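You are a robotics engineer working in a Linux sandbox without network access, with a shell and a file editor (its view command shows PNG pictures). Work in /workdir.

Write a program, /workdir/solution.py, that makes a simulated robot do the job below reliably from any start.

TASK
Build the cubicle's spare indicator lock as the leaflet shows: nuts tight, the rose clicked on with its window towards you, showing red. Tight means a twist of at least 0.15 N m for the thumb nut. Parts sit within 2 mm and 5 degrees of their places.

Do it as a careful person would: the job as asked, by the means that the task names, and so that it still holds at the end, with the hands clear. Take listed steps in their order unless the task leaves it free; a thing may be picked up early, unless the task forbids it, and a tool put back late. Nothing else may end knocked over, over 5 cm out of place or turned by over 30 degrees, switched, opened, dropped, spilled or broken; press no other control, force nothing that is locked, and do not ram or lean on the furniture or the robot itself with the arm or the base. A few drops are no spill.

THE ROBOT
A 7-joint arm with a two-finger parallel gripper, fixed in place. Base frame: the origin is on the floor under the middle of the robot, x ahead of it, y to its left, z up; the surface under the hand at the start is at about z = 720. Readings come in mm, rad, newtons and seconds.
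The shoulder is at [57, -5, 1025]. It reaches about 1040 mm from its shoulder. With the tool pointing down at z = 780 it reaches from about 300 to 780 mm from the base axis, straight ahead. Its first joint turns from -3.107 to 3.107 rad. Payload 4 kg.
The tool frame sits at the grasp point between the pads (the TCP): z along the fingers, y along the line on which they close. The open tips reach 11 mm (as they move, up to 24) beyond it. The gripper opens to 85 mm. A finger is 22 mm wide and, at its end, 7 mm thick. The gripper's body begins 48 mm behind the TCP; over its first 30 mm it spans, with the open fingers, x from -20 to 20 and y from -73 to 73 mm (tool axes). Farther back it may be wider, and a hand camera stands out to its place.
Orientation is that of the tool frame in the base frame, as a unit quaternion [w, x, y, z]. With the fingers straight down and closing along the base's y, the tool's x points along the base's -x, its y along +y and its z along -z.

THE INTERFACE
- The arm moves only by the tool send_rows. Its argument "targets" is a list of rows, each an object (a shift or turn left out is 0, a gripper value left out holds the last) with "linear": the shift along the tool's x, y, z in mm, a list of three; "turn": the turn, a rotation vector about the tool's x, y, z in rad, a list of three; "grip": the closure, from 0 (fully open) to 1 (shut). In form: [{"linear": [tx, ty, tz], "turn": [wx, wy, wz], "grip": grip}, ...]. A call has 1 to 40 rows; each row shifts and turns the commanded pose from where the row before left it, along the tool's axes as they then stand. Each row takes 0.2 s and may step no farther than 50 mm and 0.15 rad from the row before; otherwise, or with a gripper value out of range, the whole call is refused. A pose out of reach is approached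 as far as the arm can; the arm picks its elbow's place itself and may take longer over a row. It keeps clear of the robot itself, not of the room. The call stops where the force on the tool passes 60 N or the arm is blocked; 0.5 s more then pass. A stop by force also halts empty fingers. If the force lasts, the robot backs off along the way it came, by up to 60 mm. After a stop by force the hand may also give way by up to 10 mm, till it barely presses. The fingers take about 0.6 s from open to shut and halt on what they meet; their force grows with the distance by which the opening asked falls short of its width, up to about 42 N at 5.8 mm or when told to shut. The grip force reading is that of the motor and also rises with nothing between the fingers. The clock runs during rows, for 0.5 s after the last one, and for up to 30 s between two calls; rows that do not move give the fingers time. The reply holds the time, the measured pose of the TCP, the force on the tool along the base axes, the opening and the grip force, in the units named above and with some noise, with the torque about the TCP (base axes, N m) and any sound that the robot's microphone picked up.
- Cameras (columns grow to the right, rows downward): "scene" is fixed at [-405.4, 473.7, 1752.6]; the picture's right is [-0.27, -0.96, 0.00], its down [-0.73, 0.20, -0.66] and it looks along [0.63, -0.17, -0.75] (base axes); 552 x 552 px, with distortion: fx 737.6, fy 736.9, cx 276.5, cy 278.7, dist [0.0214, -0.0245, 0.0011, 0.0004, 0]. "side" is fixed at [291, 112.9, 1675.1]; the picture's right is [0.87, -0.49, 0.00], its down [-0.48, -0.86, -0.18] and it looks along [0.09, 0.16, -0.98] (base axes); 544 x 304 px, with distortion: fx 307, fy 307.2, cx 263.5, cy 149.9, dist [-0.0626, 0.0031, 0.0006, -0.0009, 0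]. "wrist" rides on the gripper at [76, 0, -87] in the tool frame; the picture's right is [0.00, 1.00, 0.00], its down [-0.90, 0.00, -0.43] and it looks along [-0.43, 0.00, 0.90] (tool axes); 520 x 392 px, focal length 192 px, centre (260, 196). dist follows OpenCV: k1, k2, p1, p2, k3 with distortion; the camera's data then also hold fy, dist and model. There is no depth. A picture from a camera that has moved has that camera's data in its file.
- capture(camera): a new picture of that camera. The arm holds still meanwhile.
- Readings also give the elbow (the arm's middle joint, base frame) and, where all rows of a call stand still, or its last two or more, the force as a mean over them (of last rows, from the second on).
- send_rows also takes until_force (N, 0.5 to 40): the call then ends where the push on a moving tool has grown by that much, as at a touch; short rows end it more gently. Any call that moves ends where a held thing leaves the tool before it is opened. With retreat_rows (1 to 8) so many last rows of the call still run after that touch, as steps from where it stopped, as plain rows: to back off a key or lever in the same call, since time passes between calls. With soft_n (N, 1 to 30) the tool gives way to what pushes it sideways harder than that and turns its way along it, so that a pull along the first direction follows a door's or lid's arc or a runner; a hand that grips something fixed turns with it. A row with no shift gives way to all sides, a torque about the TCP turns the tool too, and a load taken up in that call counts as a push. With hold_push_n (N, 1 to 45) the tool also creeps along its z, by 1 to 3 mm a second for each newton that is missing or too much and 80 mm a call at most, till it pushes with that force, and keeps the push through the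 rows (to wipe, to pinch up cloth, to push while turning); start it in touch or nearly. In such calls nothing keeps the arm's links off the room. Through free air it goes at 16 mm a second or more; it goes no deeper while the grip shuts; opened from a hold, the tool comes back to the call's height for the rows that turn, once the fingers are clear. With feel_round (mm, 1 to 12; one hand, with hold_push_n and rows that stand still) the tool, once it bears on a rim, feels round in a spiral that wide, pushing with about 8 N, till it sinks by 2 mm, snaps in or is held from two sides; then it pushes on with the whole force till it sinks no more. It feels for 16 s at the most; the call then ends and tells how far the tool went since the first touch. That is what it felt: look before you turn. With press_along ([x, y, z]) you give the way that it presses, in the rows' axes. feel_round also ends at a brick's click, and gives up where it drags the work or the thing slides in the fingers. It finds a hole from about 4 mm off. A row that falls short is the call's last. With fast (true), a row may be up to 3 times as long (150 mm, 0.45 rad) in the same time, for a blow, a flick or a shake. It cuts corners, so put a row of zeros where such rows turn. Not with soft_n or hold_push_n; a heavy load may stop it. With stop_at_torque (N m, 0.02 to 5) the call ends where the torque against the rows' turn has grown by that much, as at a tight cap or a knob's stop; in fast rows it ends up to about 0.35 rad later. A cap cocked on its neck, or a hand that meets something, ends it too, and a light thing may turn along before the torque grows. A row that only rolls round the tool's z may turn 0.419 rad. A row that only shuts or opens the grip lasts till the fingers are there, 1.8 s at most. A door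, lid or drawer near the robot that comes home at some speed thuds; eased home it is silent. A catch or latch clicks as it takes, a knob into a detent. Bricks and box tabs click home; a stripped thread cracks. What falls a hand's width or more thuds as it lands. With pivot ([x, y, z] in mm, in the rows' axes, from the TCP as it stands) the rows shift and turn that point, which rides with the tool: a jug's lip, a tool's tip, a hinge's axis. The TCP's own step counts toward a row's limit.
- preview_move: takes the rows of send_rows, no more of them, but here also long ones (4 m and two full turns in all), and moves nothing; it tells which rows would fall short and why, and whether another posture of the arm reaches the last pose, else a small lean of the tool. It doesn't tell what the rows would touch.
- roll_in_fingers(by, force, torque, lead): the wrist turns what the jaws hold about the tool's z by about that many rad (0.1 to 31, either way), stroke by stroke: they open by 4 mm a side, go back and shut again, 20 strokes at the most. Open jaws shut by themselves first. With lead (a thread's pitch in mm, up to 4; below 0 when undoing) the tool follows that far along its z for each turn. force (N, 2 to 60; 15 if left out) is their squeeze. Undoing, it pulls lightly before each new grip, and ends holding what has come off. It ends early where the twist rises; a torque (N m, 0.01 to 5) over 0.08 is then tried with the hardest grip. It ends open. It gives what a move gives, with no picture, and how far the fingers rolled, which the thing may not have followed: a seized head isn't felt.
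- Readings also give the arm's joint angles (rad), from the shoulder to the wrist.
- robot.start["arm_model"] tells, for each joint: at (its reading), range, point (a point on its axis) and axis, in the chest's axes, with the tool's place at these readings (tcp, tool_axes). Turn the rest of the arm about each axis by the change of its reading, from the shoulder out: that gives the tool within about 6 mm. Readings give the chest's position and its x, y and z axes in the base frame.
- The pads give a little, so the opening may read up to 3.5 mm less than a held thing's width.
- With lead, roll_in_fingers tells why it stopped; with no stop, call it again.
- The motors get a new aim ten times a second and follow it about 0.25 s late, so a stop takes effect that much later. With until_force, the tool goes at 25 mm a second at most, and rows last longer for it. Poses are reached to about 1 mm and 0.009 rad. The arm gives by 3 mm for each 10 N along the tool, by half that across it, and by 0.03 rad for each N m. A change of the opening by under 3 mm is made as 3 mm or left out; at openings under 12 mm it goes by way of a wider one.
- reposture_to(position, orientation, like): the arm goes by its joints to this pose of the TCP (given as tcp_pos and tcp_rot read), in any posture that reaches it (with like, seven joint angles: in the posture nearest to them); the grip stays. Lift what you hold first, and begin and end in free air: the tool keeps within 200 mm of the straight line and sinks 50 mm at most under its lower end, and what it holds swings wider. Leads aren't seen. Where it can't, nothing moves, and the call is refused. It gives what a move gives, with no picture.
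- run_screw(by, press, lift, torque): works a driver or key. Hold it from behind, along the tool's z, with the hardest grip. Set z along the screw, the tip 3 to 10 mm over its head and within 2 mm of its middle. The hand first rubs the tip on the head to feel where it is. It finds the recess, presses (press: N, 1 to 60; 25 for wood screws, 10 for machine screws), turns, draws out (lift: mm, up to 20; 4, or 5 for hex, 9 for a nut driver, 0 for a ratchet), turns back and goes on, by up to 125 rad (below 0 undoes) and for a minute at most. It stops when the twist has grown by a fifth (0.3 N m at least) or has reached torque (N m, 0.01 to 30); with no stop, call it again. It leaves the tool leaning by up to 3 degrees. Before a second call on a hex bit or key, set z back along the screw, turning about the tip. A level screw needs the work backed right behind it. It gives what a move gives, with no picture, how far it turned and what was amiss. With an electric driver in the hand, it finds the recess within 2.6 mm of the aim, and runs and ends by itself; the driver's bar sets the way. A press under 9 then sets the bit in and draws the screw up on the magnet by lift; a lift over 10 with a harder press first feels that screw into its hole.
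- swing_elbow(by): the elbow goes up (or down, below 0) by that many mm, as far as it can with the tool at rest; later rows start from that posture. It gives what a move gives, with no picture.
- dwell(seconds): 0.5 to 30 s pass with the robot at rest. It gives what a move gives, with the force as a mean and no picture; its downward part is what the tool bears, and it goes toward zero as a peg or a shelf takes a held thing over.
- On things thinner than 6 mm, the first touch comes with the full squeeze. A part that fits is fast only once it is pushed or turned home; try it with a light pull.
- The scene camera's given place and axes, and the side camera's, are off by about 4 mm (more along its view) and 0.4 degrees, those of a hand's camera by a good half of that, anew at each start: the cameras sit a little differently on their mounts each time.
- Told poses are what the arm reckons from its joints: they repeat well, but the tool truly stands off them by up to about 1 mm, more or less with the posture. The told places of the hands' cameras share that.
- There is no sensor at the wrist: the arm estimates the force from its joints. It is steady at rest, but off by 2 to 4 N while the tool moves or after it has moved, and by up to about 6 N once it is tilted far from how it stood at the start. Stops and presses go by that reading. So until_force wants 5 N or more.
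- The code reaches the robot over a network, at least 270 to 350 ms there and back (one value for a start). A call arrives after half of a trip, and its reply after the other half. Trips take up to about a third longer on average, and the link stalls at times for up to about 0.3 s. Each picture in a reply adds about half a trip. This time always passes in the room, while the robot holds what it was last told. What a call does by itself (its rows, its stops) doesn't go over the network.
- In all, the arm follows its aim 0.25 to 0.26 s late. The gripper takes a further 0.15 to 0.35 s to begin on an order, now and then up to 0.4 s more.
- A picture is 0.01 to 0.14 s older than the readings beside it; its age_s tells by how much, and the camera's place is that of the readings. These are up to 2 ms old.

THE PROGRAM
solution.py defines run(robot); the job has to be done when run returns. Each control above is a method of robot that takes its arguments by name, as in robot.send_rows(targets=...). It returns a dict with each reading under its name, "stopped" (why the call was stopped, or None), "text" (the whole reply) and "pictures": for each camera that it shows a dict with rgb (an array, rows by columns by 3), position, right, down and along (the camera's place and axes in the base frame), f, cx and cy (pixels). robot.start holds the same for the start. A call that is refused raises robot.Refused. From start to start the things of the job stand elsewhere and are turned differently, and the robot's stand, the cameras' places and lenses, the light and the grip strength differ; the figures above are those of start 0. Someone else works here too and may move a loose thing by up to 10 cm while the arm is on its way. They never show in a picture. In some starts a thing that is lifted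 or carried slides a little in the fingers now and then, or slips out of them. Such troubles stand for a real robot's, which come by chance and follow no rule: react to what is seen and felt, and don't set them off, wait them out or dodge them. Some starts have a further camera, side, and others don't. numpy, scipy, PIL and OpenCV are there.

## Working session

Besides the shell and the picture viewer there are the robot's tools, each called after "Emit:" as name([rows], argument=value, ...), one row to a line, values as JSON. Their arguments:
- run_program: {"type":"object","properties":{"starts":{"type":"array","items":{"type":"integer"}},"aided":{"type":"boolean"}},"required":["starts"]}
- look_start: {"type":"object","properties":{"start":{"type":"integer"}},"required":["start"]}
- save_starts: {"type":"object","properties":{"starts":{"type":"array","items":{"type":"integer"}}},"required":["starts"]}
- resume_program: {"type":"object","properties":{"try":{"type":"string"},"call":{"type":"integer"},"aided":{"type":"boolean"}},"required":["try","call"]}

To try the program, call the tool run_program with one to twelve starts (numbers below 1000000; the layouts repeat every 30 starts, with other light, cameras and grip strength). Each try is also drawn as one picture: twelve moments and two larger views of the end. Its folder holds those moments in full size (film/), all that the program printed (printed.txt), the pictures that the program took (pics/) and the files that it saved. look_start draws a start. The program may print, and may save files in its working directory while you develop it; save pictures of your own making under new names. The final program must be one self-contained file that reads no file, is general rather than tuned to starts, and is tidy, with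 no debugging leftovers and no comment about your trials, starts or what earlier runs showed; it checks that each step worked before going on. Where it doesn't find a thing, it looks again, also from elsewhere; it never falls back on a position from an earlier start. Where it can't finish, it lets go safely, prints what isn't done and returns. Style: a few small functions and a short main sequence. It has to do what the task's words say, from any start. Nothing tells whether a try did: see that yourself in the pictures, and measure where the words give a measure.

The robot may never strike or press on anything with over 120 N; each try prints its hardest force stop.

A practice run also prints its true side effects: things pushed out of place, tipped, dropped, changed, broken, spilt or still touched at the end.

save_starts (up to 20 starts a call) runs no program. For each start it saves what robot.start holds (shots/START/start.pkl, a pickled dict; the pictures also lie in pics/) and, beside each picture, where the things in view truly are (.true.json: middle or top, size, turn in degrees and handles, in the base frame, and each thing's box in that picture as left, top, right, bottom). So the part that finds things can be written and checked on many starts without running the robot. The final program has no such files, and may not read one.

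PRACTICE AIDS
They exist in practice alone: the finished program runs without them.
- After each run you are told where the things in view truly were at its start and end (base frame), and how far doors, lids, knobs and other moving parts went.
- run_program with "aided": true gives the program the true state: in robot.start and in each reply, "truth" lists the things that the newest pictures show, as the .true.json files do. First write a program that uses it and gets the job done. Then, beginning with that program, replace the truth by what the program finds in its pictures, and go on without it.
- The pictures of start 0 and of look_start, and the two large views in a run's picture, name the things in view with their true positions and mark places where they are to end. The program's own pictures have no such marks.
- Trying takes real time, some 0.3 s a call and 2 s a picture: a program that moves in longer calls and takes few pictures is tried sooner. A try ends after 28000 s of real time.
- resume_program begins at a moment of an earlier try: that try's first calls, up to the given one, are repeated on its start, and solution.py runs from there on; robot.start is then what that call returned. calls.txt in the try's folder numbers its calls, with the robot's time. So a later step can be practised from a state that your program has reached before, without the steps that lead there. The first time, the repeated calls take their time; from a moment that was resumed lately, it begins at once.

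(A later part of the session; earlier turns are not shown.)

```bash
cd /workdir; grep -v -E "^(tcp_|force|moment|finger|joint|elbow|chest|mean|stopped)" $(ls -d runs/*|tail -1)/printed.txt | cut -c1-290 | head -68
```

```text
pads [1.14, 0.03, 7.53, 0.0, 0.0, 0.0]
mount [2.06, 0.12, 7.49, 0.01, -0.3, 0.33] cover [367.21, 246.88, 736.24, -0.01, 0.04, -45.22] 0.6630717587241595 [-0.29707448 -0.93934468 -0.23373295]
case [455.63, 335.32, 727.87, -0.06, 0.03, -45.07] 0.5930702747497457
block fit [1.55, -0.08, 0.33, 0.05, 0.07, -0.04] 0.75
  settle [[-0.2, -0.3], [-0.1, -0.2]]
  at [-0.08, 0.3, 0.17, -0.02, -0.26, -0.07]
  gap 30.0 34.1 [-0.14, 0.14, 0.6, -0.0, 0.0, -0.0] [0.1, 0.3, 0.8]
  held [0.14, -0.51, -0.1, -0.11, -0.53, 0.29] free [-0.34, -0.67, -1.23, -1.18, -2.85, 0.4] 0.59 y 0.06
  held [-0.15, -0.09, -0.07, -0.07, -0.65, 0.13] free [-0.54, -0.09, -0.8, -0.13, -1.51, 0.26] 0.61 y 0.15
  settle [[-0.2, 0.3]]
   !call 38 send_rows 77.3 [432.4, 359.8, 774.5] 30.0 stopped in row 9: the force on the tool changed by as much as was asked; the commanded pose now lies on the ro
  down [0.24, -0.47, 5.64, -0.12, -0.06, 0.14] [1.1, 0.0, -0.2] stopped in row 9: the force on the tool 
  feel [0.34, -0.24, 5.59, 0.34, -1.48, -0.27] time: 94.8
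the tool went since the first touch: [-0.5, 0.4, 0.1]
  truth [([433.0, 360.0, 749.0], -45.0, 0)]
  seen [0.7, -0.11, 1.69, -0.29, 0.42, -0.04] 0.63
hub fit [-0.42, -0.11, -1.53, 0.09, 0.17, -0.1] 0.48
  settle [[0.1, -0.3]]
  at [0.69, 0.26, -0.15, -0.16, 0.33, 0.01]
  gap 15.9 33.7 [-0.02, 0.1, -0.3, 0.0, -0.0, -0.0] [0.0, -0.2, 0.8]
  held [-0.06, 0.34, -0.02, 0.07, 0.26, -0.55] free [0.18, 1.0, -0.66, 3.38, 1.29, -1.04] 0.44 y -0.12
  held [-0.35, 0.03, -0.02, -0.08, -0.03, 0.18] free [0.19, -0.4, -0.75, -2.14, -0.13, 0.15] 0.51 y -0.08
  settle [[0.9, -0.0], [-0.7, 0.2], [-0.0, 0.1]]
   !call 67 send_rows 135.2 [445.9, 346.7, 775.0] 15.9 stopped in row 9: the force on the tool changed by as much as was asked; the commanded pose now lies on the ro
  down [-0.34, 0.15, -0.78, -0.15, 0.15, 0.19] [1.0, -1.7, -0.1] stopped in row 9: the force on the tool 
  truth [([450.0, 342.0, 752.0], -45.0, 0)]
  seen [-0.52, -0.32, -0.22, -1.4, -0.51, 0.14] 0.45
bar fit [-0.92, 0.4, 0.42, 0.01, 0.32, 0.1] 0.62
  settle [[0.0, -0.0]]
  at [-0.4, 0.32, -0.21, -0.06, 0.1, 0.17]
  gap 15.9 33.4 [-0.04, -0.09, -0.5, -0.0, 0.0, 0.0] [0.7, -1.7, -0.1]
  held [-0.72, 0.28, -0.06, -0.12, 0.65, 0.19] free [-0.86, -0.06, 0.06, -1.74, 0.99, 0.16] 0.42 y 0.01
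  held [-0.21, 0.0, -0.06, 0.27, -0.15, 0.19] free [0.23, 0.37, -0.63, 2.25, -0.58, 0.08] 0.56 y 0.01
  settle [[-0.1, 0.3]]
  down [-0.22, 0.03, 1.34, -0.07, 0.21, -0.03] [-1.5, -2.6, 2.6] None
  truth [([483.0, 309.0, 750.0], -46.0, 0)]
  seen [-0.08, -0.18, 1.37, -0.02, 0.98, -0.99] 0.63
cover fit [0.3, -1.36, -0.33, -0.33, 0.16, -0.2] 0.65
  settle [[-0.5, 1.1], [-0.1, -0.1]]
  at [0.02, 0.45, 0.3, 0.32, -0.13, -0.03]
  gap 55.9 34.1 [0.07, -0.07, -0.2, -0.11, 0.04, 0.0] [0.0, -2.2, -1.6]
  held [-0.37, 0.4, -0.3, 0.07, 0.39, 0.01] free [-0.36, 0.39, -0.44, 0.01, 0.55, -0.01] 0.66 y 0.08
  held [0.15, -0.06, -0.12, -0.07, 0.09, -0.12] free [0.19, -0.06, -0.21, -0.05, 0.18, -0.12] 0.59 y 0.03
  settle [[-0.7, -0.4], [-0.5, 0.2], [-0.1, 0.5], [0.7, -1.5], [0.3, 0.7]]
   !call 127 send_rows 224.5 [455.5, 336.6, 775.3] 55.9 stopped in row 18: the force on the tool changed by as much as was asked; the commanded pose now lies on the r
  down [-0.58, -0.29, 1.65, 0.02, 0.12, -0.24] [-1.3, -0.6, 0.1] stopped in row 18: the force on the tool
  truth [([456.0, 336.0, 759.0], -45.0, 0)]
  seen [-0.62, -0.22, 0.91, 0.7, 0.32, -0.3] 0.65
nut fit [0.44, -0.29, -1.06, -0.02, -0.06, 0.0] 0.65
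  settle [[0.7, 1.1], [-0.3, -0.2], [-0.2, 0.5]]
  at [0.57, 0.2, 0.4, -0.02, 0.26, -0.17]
  gap 20.8 34.5 [-0.21, -0.07, -0.3, -0.0, 0.0, -0.0] [0.1, 0.0, 1.3]
  held [0.16, 0.28, -0.03, 0.15, 0.39, -0.0] free [0.61, 0.32, -1.48, 0.32, 3.46, 0.0] 0.5 y 0.14
  held [-0.21, -0.01, -0.02, -0.01, 0.62, -0.0] free [-0.66, -0.13, -0.07, -0.43, 3.77, -0.0] 0.55 y 0.13
  settle [[0.7, -0.4], [-0.8, -0.1], [0.0, -0.0]]
  down [-0.22, 0.12, -3.91, 0.08, 0.24, -0.04] [-0.2, -0.8, -0.3] None
  roll [0.38, -0.06, -5.98, 2.25, -0.31, -156.2] ['time: 303.6', 'force: [-1.3, -1.5, -0.9]', 'mean force: [-1.4, -1.68, -0.87]', 'moment: [0.25, 0.13, 0.02]', 'finger_gap: 32.1', 'finger_force: 0.1', 'fingers rolled: 9.006', 'strokes: 4']
   nut at [-52.87, -16.18, 33.56] tip 36.41056772333731
  roll [-0.05, -0.9, -6.44, 2.06, -0.22, -132.14] ['time: 348.6', 'force: [-1.6, -1.5, 0.5]', 'mean force: [-1.65, -1.46, 0.4]', 'moment: [0.25, -0.3, -0.14]', 'finger_gap: 31.3', 'finger_force: 0.1', 'fingers rolled: 9.006', 'strokes: 5']
   nut at [-52.81, -16.2, 32.86] tip 35.94927306379056
  roll [0.27, -0.39, -7.3, -1.37, -0.09, 72.52] ['time: 384.3', 'force: [-1.4, -2.0, 1.1]', 'mean force: [-1.22, -1.9, 1.05]', 'moment: [0.5, 0.08, 0.16]', 'finger_gap: 31.3', 'finger_force: 0.1', 'fingers rolled: 9.006', 'strokes: 4']
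   nut at [-52.89, -16.03, 30.61] tip 35.11966896883759
  roll [0.09, -0.16, -7.43, -1.75, 0.17, 96.97] ['time: 428.8', 'force: [-0.7, -2.0, 0.3]', 'mean force: [-0.72, -1.83, 0.45]', 'moment: [0.29, 0.08, 0.06]', 'finger_gap: 31.3', 'finger_force: 0.1', 'fingers rolled: 9.006', 'strokes: 4']
   nut at [-53.08, -16.03, 29.29] tip 35.040813942178616
   !call 171 roll_in_fingers 456.9 [406.8, 362.4, 787.1] 31.3 the twist at the wrist rose to the torque asked for
  roll [0.12, -0.56, -7.21, -3.53, 0.72, 162.89] ['time: 456.9', 'force: [-0.6, -2.3, 0.1]', 'mean force: [-0.66, -2.3, 0.02]', 'moment: [0.39, 0.1, 0.12]', 'finger_gap: 31.3', 'finger_force: 0.0', 'fingers rolled: 3.037', 'strokes: 3', 'stopped: the twist at the wrist rose to the torque a
   nut at [-53.04, -16.22, 29.91] tip 35.341373174695846
  truth [([407.0, 362.0, 765.0], -76.0, 0), ([592.0, 251.0, 735.0], 78.0, 0)]
```

```bash
cd /workdir; ls; wc -l src/*.py exp1.py dev.py; cat src/a_base.py src/b_shape.py
```

```text
body.py
crops.py
dev.py
eng0.py
exp1.py
fit6.pkl
geo.py
hubfit.py
lib0.py
mont.py
ortho.py
pics
runs
shots
solution.py
src
start0
summ.py
t1.py
t2.py
t3.py
up.py
v
   76 src/a_base.py
   88 src/b_shape.py
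   76 src/c_parts.py
  126 src/d_vision.py
   72 src/f_arm.py
  105 exp1.py
   19 dev.py
  562 total
"""Assembles the cubicle's indicator lock in the leaflet's order.

Lengths are in mm, angles in rad. Poses are 4 x 4 matrices. Each part is found and measured by
matching a model of its edges to the hand camera's pictures.
"""
import copy
from dataclasses import dataclass

import cv2
import numpy as np
from numpy.linalg import inv, norm
from scipy.spatial.transform import Rotation


class Trouble(Exception):
    """A step did not work out."""


# ---------------------------------------------------------------- poses

def spin(vector):
    return Rotation.from_rotvec(vector).as_matrix()


def spin_of(matrix):
    return Rotation.from_matrix(matrix[:3, :3]).as_rotvec()


def pose(place=(0, 0, 0), axes=np.eye(3)):
    m = np.eye(4)
    m[:3, :3], m[:3, 3] = axes, place
    return m


def shift(x=0.0, y=0.0, z=0.0):
    return pose((x, y, z))


def turn(x=0.0, y=0.0, z=0.0):
    return pose(axes=spin((x, y, z)))


def twist(six):
    return pose(six[:3], spin(six[3:]))


def twist_of(m):
    return np.r_[m[:3, 3], spin_of(m)]


def apply(m, points):
    """Maps points by a pose, or by each pose of a stack."""
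    if m.ndim == 2:
        return np.asarray(points) @ m[:3, :3].T + m[:3, 3]
    return points @ m[:, :3, :3].transpose(0, 2, 1) + m[:, None, :3, 3]


def wrap(angle):
    return (angle + np.pi) % (2 * np.pi) - np.pi


def heading(m):
    return np.arctan2(m[1, 0], m[0, 0])


def tilt(m):
    return np.arccos(np.clip(m[2, 2], -1, 1))


def levelled(m):
    return pose(m[:3, 3]) @ turn(z=heading(m))


DOWN = turn(x=np.pi)


# ---------------------------------------------------------------- shapes

class Shape:
    """Boxes and upright cylinders, with points sampled along the edges that show."""

    def __init__(self):
        self.boxes, self.cylinders = [], []
        self.points, self.tangents = np.zeros((0, 3)), np.zeros((0, 3))

    @staticmethod
    def steps(length):
        count = max(2, int(length / 1.3))
        return (np.arange(count) + 0.5) / count

    def edge(self, points, tangents):
        self.points, self.tangents = np.vstack([self.points, points]), np.vstack([self.tangents, tangents])
        return self

    def line(self, a, b):
        way = np.subtract(b, a)
        t = self.steps(norm(way))[:, None]
        return self.edge(a + t * way, 0 * t + way / norm(way))

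    def arc(self, x, y, r, z, start=0.0, span=2 * np.pi):
        a = start + span * self.steps(r * span)
        return self.edge(np.c_[x + r * np.cos(a), y + r * np.sin(a), z + 0 * a], np.c_[-np.sin(a), np.cos(a), 0 * a])

    def loop(self, corners, z):
        for a, b in zip(corners, corners[1:] + corners[:1]):
            self.line((*a, z), (*b, z))
        return self

    def rect(self, x0, x1, y0, y1, z):
        return self.loop([(x0, y0), (x1, y0), (x1, y1), (x0, y1)], z)

    def solid(self, x0, x1, y0, y1, z0, z1):
        self.boxes.append(np.sort([[x0, y0, z0], [x1, y1, z1]], axis=0))
        return self

    def box(self, x0, x1, y0, y1, z0, z1):
        for x, y in (x0, y0), (x0, y1), (x1, y0), (x1, y1):
            self.line((x, y, z0), (x, y, z1))
        return self.solid(x0, x1, y0, y1, z0, z1).rect(x0, x1, y0, y1, z0).rect(x0, x1, y0, y1, z1)

    def rod(self, x, y, r, z0, z1):
        self.cylinders.append((x, y, r, z0, z1))
        return self

    def cylinder(self, x, y, r, z0, z1):
        return self.rod(x, y, r, z0, z1).arc(x, y, r, z0).arc(x, y, r, z1)

    def outline(self, eyes):
        """Edge points and their directions, as seen from each of the eyes."""
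        points, tangents = [np.tile(self.points, (len(eyes), 1, 1))], [self.tangents]
        for x, y, r, z0, z1 in self.cylinders:
            dx, dy, t = eyes[:, :1] - x, eyes[:, 1:2] - y, self.steps(z1 - z0)
            for side in -1, 1:
                a = np.arctan2(dy, dx) + side * np.arccos(r / np.maximum(r, np.hypot(dx, dy))) + 0 * t
                points.append(np.stack([x + r * np.cos(a), y + r * np.sin(a), z0 + (z1 - z0) * t + 0 * a], -1))
                tangents.append(np.tile([0, 0, 1.0], (len(t), 1)))
        return np.concatenate(points, 1), np.vstack(tangents)

    def hides(self, points, eye, skin=0.06):
        """Whether a solid lies between each point and the eye."""
        ray = eye - points + 1e-7
        hidden = np.zeros(ray.shape[:-1], bool)
        for low, high in self.boxes:
            a, b = (low + skin - points) / ray, (high - skin - points) / ray
            hidden |= np.minimum(a, b).max(-1).clip(0) < np.maximum(a, b).min(-1).clip(max=1)
        flat = (ray[..., :2] ** 2).sum(-1)
        for x, y, r, z0, z1 in self.cylinders:
            q = points[..., :2] - (x, y)
            middle = -(q * ray[..., :2]).sum(-1) / flat
            half = np.sqrt((middle ** 2 - ((q ** 2).sum(-1) - (r - skin) ** 2) / flat).clip(0))
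            a, b = (z0 + skin - points[..., 2]) / ray[..., 2], (z1 - skin - points[..., 2]) / ray[..., 2]
            hidden |= (np.maximum(middle - half, np.minimum(a, b)).clip(0)
                       < np.minimum(middle + half, np.maximum(a, b)).clip(max=1))
        return hidden

    def distance(self, points):
        """From each point to the nearest solid, below zero inside."""
        gaps = [abs(points - (low + high) / 2) - (high - low) / 2 for low, high in self.boxes]
        gaps += [np.stack([norm(points[..., :2] - (x, y), axis=-1) - r,
                           abs(points[..., 2] - (z0 + z1) / 2) - (z1 - z0) / 2], -1)
                 for x, y, r, z0, z1 in self.cylinders]
        return np.min([norm(g.clip(0), axis=-1) + g.max(-1).clip(max=0) for g in gaps], axis=0)
```

```bash
cd /workdir; cat src/c_parts.py src/d_vision.py
```

```text
def case_shape():
    s = Shape().box(-85, 85, -43, 43, 0, 10).solid(-65, 65, -28, 28, 10, 14).solid(-65, -62.1, -28, 28, 10, 27.7)
    half = [(62.1, 8.6), (65, 8.6), (65, 28), (-65, 28)]
    s.loop(half + [(x, -y) for x, y in half[::-1]] + [(62.1, -25.1), (-62.1, -25.1), (-62.1, 25.1), (62.1, 25.1)], 27.7)
    s.cylinder(-14, 0, 10, 14, 17.8).arc(-14, 0, 6.3, 17.8)
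    for k in -1, 1:
        s.solid(-65, 65, 25.1 * k, 28 * k, 10, 27.7).solid(62.1, 65, 8.6 * k, 28 * k, 10, 27.7)
        s.box(22, 28, 8.4 * k, 11.9 * k, 14, 21).rod(-36, 9 * k, 2, 14, 22)
        s.cylinder(53 * k, 16 * k, 4.5, 14, 27.9).rod(53 * k, 16 * k, 2.5, 27.9, 41)
    return s


def block_shape():
    s = Shape().box(-5.95, 5.95, -14.95, 14.95, 0, 12.8).box(5.7, 11.3, -2.9, 2.9, 5, 12.6)
    return s.arc(0, 9, 2.25, 12.8).arc(0, -9, 2.25, 12.8)


def hub_shape():
    s = Shape().cylinder(0, 0, 5.9, 0.5, 4).cylinder(0, 0, 8.85, 4, 7.8).cylinder(0, 0, 7.75, 7.8, 18.8)
    return s.box(7, 20.7, -4.5, 4.5, 4.8, 7.8).cylinder(16.5, 0, 2.5, 7.8, 12.4).rect(-3.4, 3.4, -3.4, 3.4, 18.8)


def bar_shape():
    s = Shape().box(-22.1, 40.9, -7.85, 7.85, 0, 13.1).box(-41.25, -22.1, -10, 10, 8.6, 13.3)
    return s.rect(-38.3, -32.2, -5.95, 5.95, 13.3)


def cover_shape():
    s = Shape().solid(-65, 65, -28, 28, 0, 2).rect(-65, 65, -28, 28, 2).arc(-14, 0, 8.5, 2)
    return s.arc(53, 16, 3, 2).arc(-53, -16, 3, 2).arc(-14, 0, 18.1, 4.6).arc(-14, 0, 20.6, 4.6)


def nut_shape():
    return Shape().cylinder(0, 0, 10, 0, 12).arc(0, 0, 2.6, 12).arc(0, 0, 2.6, 0)


def disc_shape():
    return Shape().cylinder(0, 0, 17, 10, 18).line((-17, 0, 18), (17, 0, 18)).solid(-3, 3, -3, 3, 0, 10)


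def rose_shape():
    s = Shape().cylinder(0, 0, 24, 0, 12.6).rod(0, 0, 22.5, 12.6, 14.2).arc(0, 0, 22.5, 14.2)
    start, span = np.radians(-129), np.radians(78)
    for a in start, start + span:
        s.line(*[(r * np.cos(a), r * np.sin(a), 14.2) for r in (7.6, 16.2)])
    return s.arc(0, 0, 7.6, 14.2, start, span).arc(0, 0, 16.2, 14.2, start, span)


def tip_depth(gap):
    """How far the fingertips reach beyond the TCP at this opening."""
    return np.sqrt(56 ** 2 - (gap / 2 - 6) ** 2) - 31.9


def finger_shape(gap):
    """What hides things from the hand camera, in the tool frame."""
    s, tip = Shape().solid(-35, 35, -45, 45, -140, -48), tip_depth(gap)
    for k in -1, 1:
        s.solid(-12, 12, k * (gap / 2 + 0.5), k * (gap / 2 + 10), tip - 40, tip + 1)
        s.solid(-21, 21, k * (gap / 2 - 6), k * (gap / 2 + 40), -70, tip - 36)
    return s


def pad_shape():
    """The edges of the wide open pads, in the tool frame."""
    s = Shape()
    for k in -1, 1:
        s.line((11, 49.3 * k, -24), (11, 49.3 * k, 8)).line((11, 44.25 * k, -24), (11, 44.25 * k, 5))
        s.line((-10.75, 42.6 * k, -24), (-10.75, 42.6 * k, 5.5)).line((-5, 42.6 * k, 11.5), (5, 42.6 * k, 11.5))
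        s.line((11, 44.6 * k, -25.75), (11, 48.3 * k, -25.75)).line((11, 44.6 * k, 8.75), (11, 48.3 * k, 8.75))
    return s


CASE, PADS = case_shape(), pad_shape()
TOLD_MOUNT = shift(75.8, 0, -86.65) @ turn(y=-0.4447) @ turn(z=np.pi / 2)


# ---------------------------------------------------------------- fitting shapes to pictures

class View:
    """A picture, with the poses of its camera and of the tool."""

    def __init__(self, picture, mount=TOLD_MOUNT, gap=85.0):
        axes = Rotation.from_matrix(np.c_[picture["right"], picture["down"], picture["along"]]).as_matrix()
        self.tool = pose(picture["position"], axes) @ inv(TOLD_MOUNT)
        self.camera, self.fingers = self.tool @ mount, finger_shape(gap)
        self.rgb, self.f = picture["rgb"], picture["f"]
        self.centre = np.array([picture["cx"], picture["cy"]]) - 0.5
        tone = cv2.GaussianBlur(np.sqrt(self.rgb.astype(np.float32) + 4), (0, 0), 0.6)
        self.slopes = cv2.Scharr(tone, -1, 1, 0) / 32, cv2.Scharr(tone, -1, 0, 1) / 32

    def pixels(self, local):
        return self.centre + self.f * local[..., :2] / local[..., 2:].clip(1)

    def shows(self, points, others=()):
        """Whether each point lies in the picture, behind neither the fingers nor other things."""
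        uv = self.pixels(apply(inv(self.camera), points))
        seen = (uv > 4).all(-1) & (uv < np.array(self.rgb.shape[1::-1]) - 5).all(-1)
        for shape, at in [(self.fingers, self.tool), *others]:
            seen &= ~shape.hides(apply(inv(at), points), apply(inv(at), self.camera[:3, 3]))
        return seen

    def outline(self, shape, poses, others=(), every=1):
        """For each pose: edge points (camera frame), their pixels and normals, and which show."""
        local = inv(self.camera) @ poses
        eyes = inv(local)[:, :3, 3]
        points, tangents = shape.outline(eyes)
        points, tangents = points[:, ::every], tangents[::every]
        seen = ~shape.hides(points, eyes[:, None]) & self.shows(apply(poses, points), others)
        near = apply(local, points)
        uv = self.pixels(near)
        along = self.pixels(apply(local, points + 0.1 * tangents)) - uv
        return near, uv, along[..., ::-1] * (1, -1) / (norm(along, axis=-1, keepdims=True) + 1e-9), seen

    def nearest_edges(self, uv, normals, reach):
        """How far along its normal the likeliest edge lies from each pixel, and how clear it is."""
        steps = np.arange(-np.ceil(2.5 * reach), np.ceil(2.5 * reach) + 0.1, 0.25)
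        slope = 0
        for side in -0.7, 0.7:
            grid = (uv + side * normals[:, ::-1] * (1, -1))[:, None] + steps[:, None] * normals[:, None]
            for axis in 0, 1:
                sample = cv2.remap(self.slopes[axis], grid.astype(np.float32), None, cv2.INTER_CUBIC)
                slope = slope + sample * normals[:, axis, None, None] / 2
        slope = norm(slope, axis=2)
        before, here, after = slope[:, :-2], slope[:, 1:-1], slope[:, 2:]
        clear = (here >= before) & (here > after)
        clear = clear * here ** 2 / (here ** 2 + 0.35 ** 2)
        best = np.arange(len(uv)), (clear * np.exp(-0.5 * (steps[1:-1] / reach) ** 2)).argmax(1)
        fine = (before - after)[best] / np.minimum((before - 2 * here + after)[best], -1e-6)
        return steps[1:-1][best[1]] + 0.125 * fine.clip(-1, 1), clear[best]

    def match(self, shape, at, reach, others=()):
        """Edge offsets, their weights, and how twists of the shape and the camera change them."""
        near, uv, normals, seen = (a[0] for a in self.outline(shape, at[None], others))
        if not seen.any():
            return np.zeros(0), np.zeros(0), np.zeros((0, 12))
        near, uv, normals = near[seen], uv[seen], normals[seen]
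        offsets, clear = self.nearest_edges(uv, normals, reach)
        pull = np.c_[normals, -(normals * near[:, :2]).sum(1) / near[:, 2]] * self.f / near[:, 2:]
        own = inv(at) @ self.camera
        own_pull = pull @ own[:3, :3].T
        rates = np.c_[own_pull, np.cross(apply(own, near), own_pull), -pull, -np.cross(near, pull)]
        return offsets, clear / (1 + (offsets / (0.6 * reach)) ** 2) ** 2, rates


def matches(views, shape, at, reach, others=()):
    return [np.concatenate(a) for a in zip(*(view.match(shape, at, reach, others) for view in views))]


def agreement(views, shape, at, others=()):
    """From 0 to 1: the share of the shape's edges that the pictures bear out."""
    _, weights, _ = matches(views, shape, at, 1.5, others)
    return weights.sum() / (len(weights) + 5)


def fit(views, shape, guess, spread, reaches=(3, 2, 1.5, 1, 1), others=(), frame=np.eye(4), start=None):
    """The pose that lays the shape's edges on the pictures'.

    spread: how far it may be from the guess, along and about the axes of frame (given in the shape's)."""
    at, stiffness = guess if start is None else start, 1 / np.array(spread, float) ** 2
    carry = np.array([twist_of(frame @ twist(1e-4 * e) @ inv(frame)) for e in np.eye(6)]).T / 1e-4
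    for reach in reaches:
        offsets, weights, rates = matches(views, shape, at, reach, others)
        rates = rates[:, :6] @ carry
        pulls = rates.T @ (weights * offsets) - stiffness * twist_of(inv(guess @ frame) @ at @ frame)
        step = np.linalg.solve(rates.T @ (weights[:, None] * rates) + np.diag(stiffness), pulls)
        at = at @ frame @ twist(step) @ inv(frame)
    return at


def pad_views(views, mount):
    """The views in the tool frame, with nothing in front of the pads."""
    views = [copy.copy(view) for view in views]
    for view in views:
        view.camera, view.fingers = mount, Shape()
    return views


def mount_from_pads(views):
    """Where the camera sits on the tool, from where the open pads appear."""
    views, spread = pad_views(views, TOLD_MOUNT), [5, 5, 5, 1e-5, 1e-5, 1e-5]
    tries = [fit(views[:2], PADS, np.eye(4), spread, (4, 3, 2, 1.5, 1), start=shift(x, y, z))
             for x in (-3, 3) for y in (-4, 0, 4) for z in (-4, 4)]
    best = max(tries, key=lambda at: agreement(views, PADS, at))
    return inv(fit(views, PADS, np.eye(4), spread, (1, 1), start=best)) @ TOLD_MOUNT


def fit_mount(views, shape, at, mount):
    """The camera's pose on the tool, from the pads and from views all round a level thing."""
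    stiffness = 1 / np.array([50, 50, 50, 0.005, 0.005, 1, 3, 3, 3, 0.005, 0.005, 0.005]) ** 2
    total = np.zeros(12)
    for reach in 3, 3, 2, 2, 1.5, 1, 1, 1:
        for view in views:
            view.camera = view.tool @ mount
        offsets, weights, rates = matches(pad_views(views, mount), PADS, np.eye(4), 1)
        pads = offsets, weights, rates * np.repeat([0, 1], 6)
        offsets, weights, rates = (np.concatenate(a) for a in zip(pads, matches(views, shape, at, reach)))
        step = np.linalg.solve(rates.T @ (weights[:, None] * rates) + np.diag(stiffness),
                               rates.T @ (weights * offsets) - stiffness * total)
        at, mount, total = at @ twist(step[:6]), mount @ twist(step[6:]), total + step
    return at, mount
```

```bash
cd /workdir; cat src/f_arm.py exp1.py dev.py crops.py summ.py
```

```text
# ---------------------------------------------------------------- the arm

class Arm:
    """Moves the tool to poses in the base frame and takes pictures with the hand camera."""

    def __init__(self, robot):
        self.robot, self.reading = robot, robot.start
        self.mount, self.offset = TOLD_MOUNT, np.zeros(3)
        self.aim = self.tool
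        self.axis = np.add(robot.start["chest position"], robot.start["arm_model"]["point"][0])[:2]
        self.shoulder_height = robot.start["chest position"][2]

    @property
    def tool(self):
        w, x, y, z = self.reading["tcp_rot"]
        return pose(self.reading["tcp_pos"] + self.offset, Rotation.from_quat([x, y, z, w]).as_matrix())

    @property
    def gap(self):
        return self.reading["finger_gap"]

    def bearing(self, at):
        return np.arctan2(at[1, 3] - self.axis[1], at[0, 3] - self.axis[0])

    def lean_and_roll(self, at):
        """The tool's lean from straight down, and its roll from facing away from the robot."""
        axis = np.cross((0, 0, -1.0), at[:3, 2])
        lean = axis / (norm(axis) + 1e-12) * np.arctan2(norm(axis), -at[2, 2])
        return lean, wrap(heading(spin(-lean) @ at[:3, :3]) - self.bearing(at))

    def rows_to(self, target, step):
        """Rows along a straight line, rolling the way that keeps the wrist off its stops."""
        (lean0, roll0), (lean1, roll1) = self.lean_and_roll(self.aim), self.lean_and_roll(target)
        wrist = self.reading["joint angles"][6]
        roll0 = wrist + wrap(roll0 - wrist)
        if abs(wrap(roll1 - roll0)) < 0.3:
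            roll1 = roll0 + wrap(roll1 - roll0)
        sweep = roll1 - roll0 + wrap(self.bearing(target) - self.bearing(self.aim))
        way = target[:3, 3] - self.aim[:3, 3]
        count = int(max(norm(way) / step, (abs(sweep) + norm(lean1 - lean0)) / 0.145)) + 1
        rows, axes = [], self.aim[:3, :3]
        for t in np.arange(1, count + 1) / count:
            yaw = roll0 + self.bearing(self.aim) + t * sweep
            after = spin(lean0 + t * (lean1 - lean0)) @ spin((0, 0, yaw)) @ DOWN[:3, :3]
            rows.append({"linear": (way / count @ axes).tolist(), "turn": spin_of(axes.T @ after).tolist()})
            axes = after
        return rows

    def send(self, rows, **options):
        self.reading = self.robot.send_rows(targets=rows, **options)
        return self.reading["stopped"]

    def move(self, target, step=45, **options):
        """Returns why the move ended early, or None."""
        rows, stopped = self.rows_to(target, step), None
        while rows and not stopped:
            rows, stopped = rows[40:], self.send(rows[:40], **options)
        missed = twist_of(inv(target) @ self.tool)
        self.aim = self.tool if stopped or norm(missed[:3]) > 2 or norm(missed[3:]) > 0.015 else target
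        return stopped

    def open_to(self, gap):
        self.send([{"grip": float(np.clip(1 - gap / 85, 0, 1))}])

    def look(self):
        picture = self.robot.capture(camera="wrist")["pictures"]["wrist"]
        view = View(picture, self.mount, self.gap)
        drift = 0.4 * (view.tool - self.tool)[:3, 3]
        self.offset, self.aim = self.offset + drift, shift(*drift) @ self.aim
        return view


import pickle
LOG=[]
def f6(m): 
    t=twist_of(m); return np.r_[t[:3].round(2),np.degrees(t[3:]).round(2)].tolist()
PARTS=dict(block=('click block',block_shape(),(-3,0,-6.5),30,2,4,(-36,0,14),8.5),
 hub=('crank hub',hub_shape(),(-6,0,-9.5),15.6,0,9.5,(-14,0,14),4),
 bar=('sliding latch bar',bar_shape(),(0,0,-7),15.8,-2,7.5,(37.75,0,14),14),
 cover=('cover plate',cover_shape(),(0,0,-2.5),56,0,-2,(0,0,28),14),
 nut=('thumb nut',nut_shape(),(0,0,-6),20,0,2.5,(-53,-16,40),2),
 nut2=('thumb nut',nut_shape(),(0,0,-6),20,0,2.5,(53,16,40),2),
 disc=('red and blue indicator disc',disc_shape(),(0,0,-9),34,0,11.5,(-14,0,23),10),
 rose=('window rose',rose_shape(),(0,0,-7),48,0,3,(-14,0,30),4))
class Spy:
    def __init__(s,r): s.r=r; s.start=r.start; s.n=0
    def __getattr__(s,k):
        def f(**kw):
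            r=getattr(s.r,k)(**kw); s.n+=1; s.last=r
            if r.get('stopped'): print('   !call',s.n,k,r.get('time'),r.get('tcp_pos'),r.get('finger_gap'),r['stopped'][:110])
            return r
        return f
def look(arm,tag):
    v=arm.look(); r=arm.robot.last
    arm.truth=r.get('truth'); LOG.append(dict(tag=tag,pic=r['pictures']['wrist'],reading={k:x for k,x in arm.reading.items() if k not in('pictures','truth')},mount=arm.mount,truth=arm.truth))
    return v
def up(m,z): return shift(z=z-m[2,3])@m
def settle(arm,target,n=5):
    arm.move(target,step=20); es=[]
    for i in range(n):
        e=target[:3,3]-arm.tool[:3,3]; es.append(e[:2].round(1).tolist())
        if norm(e[:2])<.35: break
        arm.aim=shift(*(-e*[.8,.8,0]))@arm.aim
        arm.move(shift(2,2,3)@target); arm.move(target)
    print('  settle',es)
def calibrate(arm,case):
    views=[]; cover=case@shift(0,-125,8)
    for yaw,lean in ((0,0),(-1.1,0),(-2.2,.0),(np.pi,0),(np.pi,.5)):
        t=cover@shift(0,0,55)@turn(x=lean)@turn(z=yaw)@DOWN@shift(x=-30)
        arm.move(t); views.append(look(arm,'cal'))
    m=mount_from_pads(views); print('pads',f6(inv(TOLD_MOUNT)@m))
    cover,arm.mount=fit_mount(views,PARTS['cover'][1],cover,m)
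    print('mount',f6(inv(TOLD_MOUNT)@arm.mount),'cover',f6(cover),agreement(views,PARTS['cover'][1],cover),arm.offset)
    views=[]
    for yaw in(np.pi,0):
        arm.move(case@shift(0,0,72)@turn(z=yaw)@DOWN@shift(x=-25)); views.append(look(arm,'case'))
    c=fit(views,CASE,case,[3,3,3,.005,.005,.1]); print('case',f6(c),agreement(views,CASE,c))
    arm.move(up(case@DOWN,830))
    return c
def truth_pose(t,off): return pose(t['centre'])@turn(z=np.radians(t['yaw']))@shift(*off)
def pick(arm,key,truth):
    name,sh,off,w,gx,tz,seat,eng=PARTS[key]
    M=truth_pose([t for t in truth if t['name']==name][key=='nut2'],off)
    if key.startswith('nut'): M=pose(M[:3,3])@turn(z=-.78)
    opts=[shift(gx,0,tz+tip_depth(w))@turn(z=a)@DOWN for a in(0,np.pi)]
    g=min(opts,key=lambda g:abs(abs(arm.lean_and_roll(M@g)[1])-1.9))
    arm.open_to(min(85,w+14)); arm.move(up(arm.aim,825)); arm.move(up(M@g@shift(x=-65),825)); 
    arm.move(M@g@shift(-65,0,-55)); views=[look(arm,key)]
    arm.move(M@g@shift(-10,0,-32)); views.append(look(arm,key))
    M0=M; M=fit(views,sh,M,[5,5,2,.01,.01,1e-4 if key.startswith('nut') else .2])
    print(key,'fit',f6(inv(M0)@M),round(agreement(views,sh,M),2))
    M=levelled(M); settle(arm,M@g@shift(z=-16),3)
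    arm.move(M@g,step=8); before=arm.tool; print('  at',f6(inv(M@g)@arm.tool))
    arm.open_to(0); print('  gap',arm.gap,arm.reading['finger_force'],f6(inv(before)@arm.tool),arm.reading['force'])
    G=inv(arm.tool)@M
    arm.move(shift(z=25)@arm.aim,step=10)
    G1=held(arm,key,G)
    return G1
def held(arm,key,G):
    sh=PARTS[key][1]; v=look(arm,key+'_held'); 
    M=fit([v],sh,v.tool@G,[1.5,1,.3,.02,.02,1e-4 if key.startswith('nut') else .05]); M2=fit([v],sh,v.tool@G,[3,3,3,.1,.1,1e-4 if key.startswith('nut') else .1])
    print('  held',f6(inv(v.tool@G)@M),'free',f6(inv(v.tool@G)@M2),round(agreement([v],sh,M),2),'y',(inv(v.tool)@M)[1,3].round(2))
    return inv(v.tool)@M
def place(arm,key,G,case):
    name,sh,off,w,gx,tz,seat,eng=PARTS[key]
    S=case@shift(*seat)
    if key.startswith('nut'): S=pose(S[:3,3])@turn(z=-.78); 
    arm.move(up(arm.aim,815)); arm.move(up(S@inv(G),815)); arm.move(shift(z=eng+12)@S@inv(G))
    G=held(arm,key,G)
    t=S@inv(G); settle(arm,shift(z=eng+2)@t)
    look(arm,key+'_hover')
    s=arm.move(shift(z=-2-(2 if key.startswith('nut') else 0))@t,step=1,until_force=6); print('  down',f6(inv(S)@arm.tool@G),arm.reading['force'],s and s[:40])
    if (arm.tool[2,3]-t[2,3])>(3 if key in('cover','bar') else 1.2):
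        arm.send([{}]*3,hold_push_n=25 if key=='rose' else 8,feel_round=3); arm.aim=arm.tool; print('  feel',f6(inv(S)@arm.tool@G),arm.reading['text'])
    look(arm,key+'_down')
    if key.startswith('nut'):
        for i in range(6):
            arm.reading=arm.robot.roll_in_fingers(by=9,force=20,torque=.25,lead=1.25); print('  roll',f6(inv(S)@arm.tool@G),[l for l in arm.reading['text'].split('\n') if not l.startswith(('chest','elbow','joint','tcp'))])
            v=look(arm,'roll'); M=max([fit([v],sh,case@shift(*seat[:2],z),[.3,.3,2,.001,.001,.001]) for z in(30,33,36,39)],key=lambda M:agreement([v],sh,M)); print('   nut at',f6(inv(case)@M)[:3],'tip',(inv(case)@arm.tool)[2,3]-tip_depth(20))
            if arm.reading['stopped']: break
        arm.aim=arm.tool
    else: arm.open_to(w+4.5)
    arm.move(shift(z=30)@arm.aim,step=10); arm.open_to(70)
    v=look(arm,key+'_done'); print('  truth',[(t['centre'],t['yaw'],t['tilt']) for t in arm.truth if t['name']==name])
    M=fit([v],sh,S,[2,2,2,.03,.03,.1]); print('  seen',f6(inv(S)@M),round(agreement([v],sh,M),2))
def run(robot):
    robot=Spy(robot); arm=Arm(robot); truth=robot.start['truth']
    cp=[t for t in truth if t['name']=='cover plate'][0]
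    case=truth_pose(cp,(0,125,-10))
    arm.move(up(case@DOWN,950))
    robot.reposture_to(position=arm.reading['tcp_pos'],orientation=arm.reading['tcp_rot'],like=[arm.bearing(arm.tool),.5,0,1.4,0,1.2,-1.5]) if 0 else 0
    look(arm,'over'); truth=arm.truth
    try:
        case=levelled(calibrate(arm,case))
        for key in PARTS:
            G=pick(arm,key,truth); place(arm,key,G,case)
    finally: pickle.dump(LOG,open('log.pkl','wb'))
import pickle, sys, importlib.util
import numpy as np, cv2
from crops import grid
def load(path='solution.py'):
    sp=importlib.util.spec_from_file_location('S',path); S=importlib.util.module_from_spec(sp); sys.modules['S']=S; sp.loader.exec_module(S); return S
def f6(m):
    from scipy.spatial.transform import Rotation
    return np.r_[m[:3,3].round(2),np.degrees(Rotation.from_matrix(m[:3,:3]).as_rotvec()).round(2)].tolist()
def bright(im): return (255*(im/max(50,np.percentile(im,99.5))).clip(0,1)**.65).astype(np.uint8)
def overlay(v,shape,M,size=380,pad=8,others=(),label=''):
    near,uv,n,seen=(a[0] for a in v.outline(shape,M[None],others))
    if not seen.any(): return np.zeros((10,10,3),np.uint8)
    uv,n=uv[seen],n[seen]; d,w=v.nearest_edges(uv,n,1)
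    lo=(uv.min(0)-pad).astype(int).clip(0); hi=(uv.max(0)+pad).astype(int)
    im=bright(v.rgb[lo[1]:hi[1],lo[0]:hi[0],::-1]); s=size/max(im.shape[:2])
    im=cv2.resize(im,None,fx=s,fy=s,interpolation=cv2.INTER_CUBIC)
    for q,dd,ww in zip(uv,d,w): cv2.circle(im,tuple((((q-lo+.5)*s-.5)*16).astype(int)),16,(0,255,0) if abs(dd)<.7 and ww>.3 else (0,0,255),-1,cv2.LINE_AA,4)
    cv2.putText(im,label,(3,14),0,.45,(0,255,255),1)
    return im
import pickle, sys, numpy as np, cv2
def virt(p,P,half,n=300,gain=None):
    """virtual camera looking at P, z up"""
    c=p['position']; d=P-c; D=np.linalg.norm(d); d/=D
    r=np.cross(d,[0,0,1.]); 
    if np.linalg.norm(r)<0.3: r=p['right']-d*(d@p['right'])
    r/=np.linalg.norm(r); dn=np.cross(d,r)
    hx,hy=half if isinstance(half,tuple) else (half,half)
    s,t=np.meshgrid(np.linspace(-hx,hx,n),np.linspace(-hy,hy,int(n*hy/hx)))
    Q=P-c+s[...,None]*r+t[...,None]*dn
    z=Q@p['along']; x=p['cx']+p['f']*(Q@p['right'])/z; y=p['cy']+p['f']*(Q@p['down'])/z
    im=cv2.remap(p['rgb'],(x-.5).astype(np.float32),(y-.5).astype(np.float32),cv2.INTER_CUBIC)
    im=(255*(im/max(60,np.percentile(im,99.5))).clip(0,1)**0.7).astype(np.uint8)
    return im[...,::-1]
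def grid(ims,cols):
    h=max(i.shape[0] for i in ims); w=max(i.shape[1] for i in ims)
    M=np.zeros(((len(ims)+cols-1)//cols*h,cols*w,3),np.uint8)
    for k,im in enumerate(ims): M[k//cols*h:k//cols*h+im.shape[0],k%cols*w:k%cols*w+im.shape[1]]=im
    return M
if __name__=='__main__':
    log=pickle.load(open('runs/006_start6/log.pkl','rb'))
    C=dict(block=([247,411,735],22),hub=([321,254,727],22),disc=([401,210,738],24),nut=([448,255,735],18),rose=([593,336,736],30),bar=([352,506,736],48),cover=([368,318,739],72),case=([456,407,748],80))
    for names,out,n,cols in ((['block','hub'],'a',260,6),(['disc','nut','rose'],'b',220,7),(['bar'],'c',380,4),(['case'],'d',520,3)):
        ims=[virt(r['pictures']['wrist'],np.array(C[r['tag']][0],float),C[r['tag']][1],n) for r in log if r['tag'] in names]
        cv2.imwrite(f'v/{out}.png',grid(ims,cols))
import pickle, json, glob, numpy as np
for s in range(30):
    d=pickle.load(open(f'shots/{s}/start.pkl','rb'))
    th={}
    for f in sorted(glob.glob(f'shots/{s}/pics/*.true.json')):
        for t in json.load(open(f))['things']:
            th[(t['name'],tuple(t['centre']))]=t
    cp=[t for t in th.values() if t['name']=='cover plate'][0]
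    a=np.radians(cp['yaw']); R=np.array([[np.cos(a),-np.sin(a)],[np.sin(a),np.cos(a)]])
    o=np.array(cp['centre'][:2])+R@np.array([0,75])
    print(s, 'board',o.round(),cp['yaw'], 'tcp',d['tcp_pos'], list(d['pictures']))
    out=[]
    for k,t in sorted(th.items()):
        p=R.T@(np.array(t['centre'][:2])-o)
        if t['name'] in('cover plate','green work board'): continue
        out.append(f"{t['name'].split()[-1]}({p[0]:.0f},{p[1]:.0f}"+(f",z{t['centre'][2]:.0f},T{t['tilt']}" if t['tilt'] or t['foot_top_z'][0]<728 and 'leaflet' not in t['name'] else '')+")")
    print('    ',' '.join(out))
```

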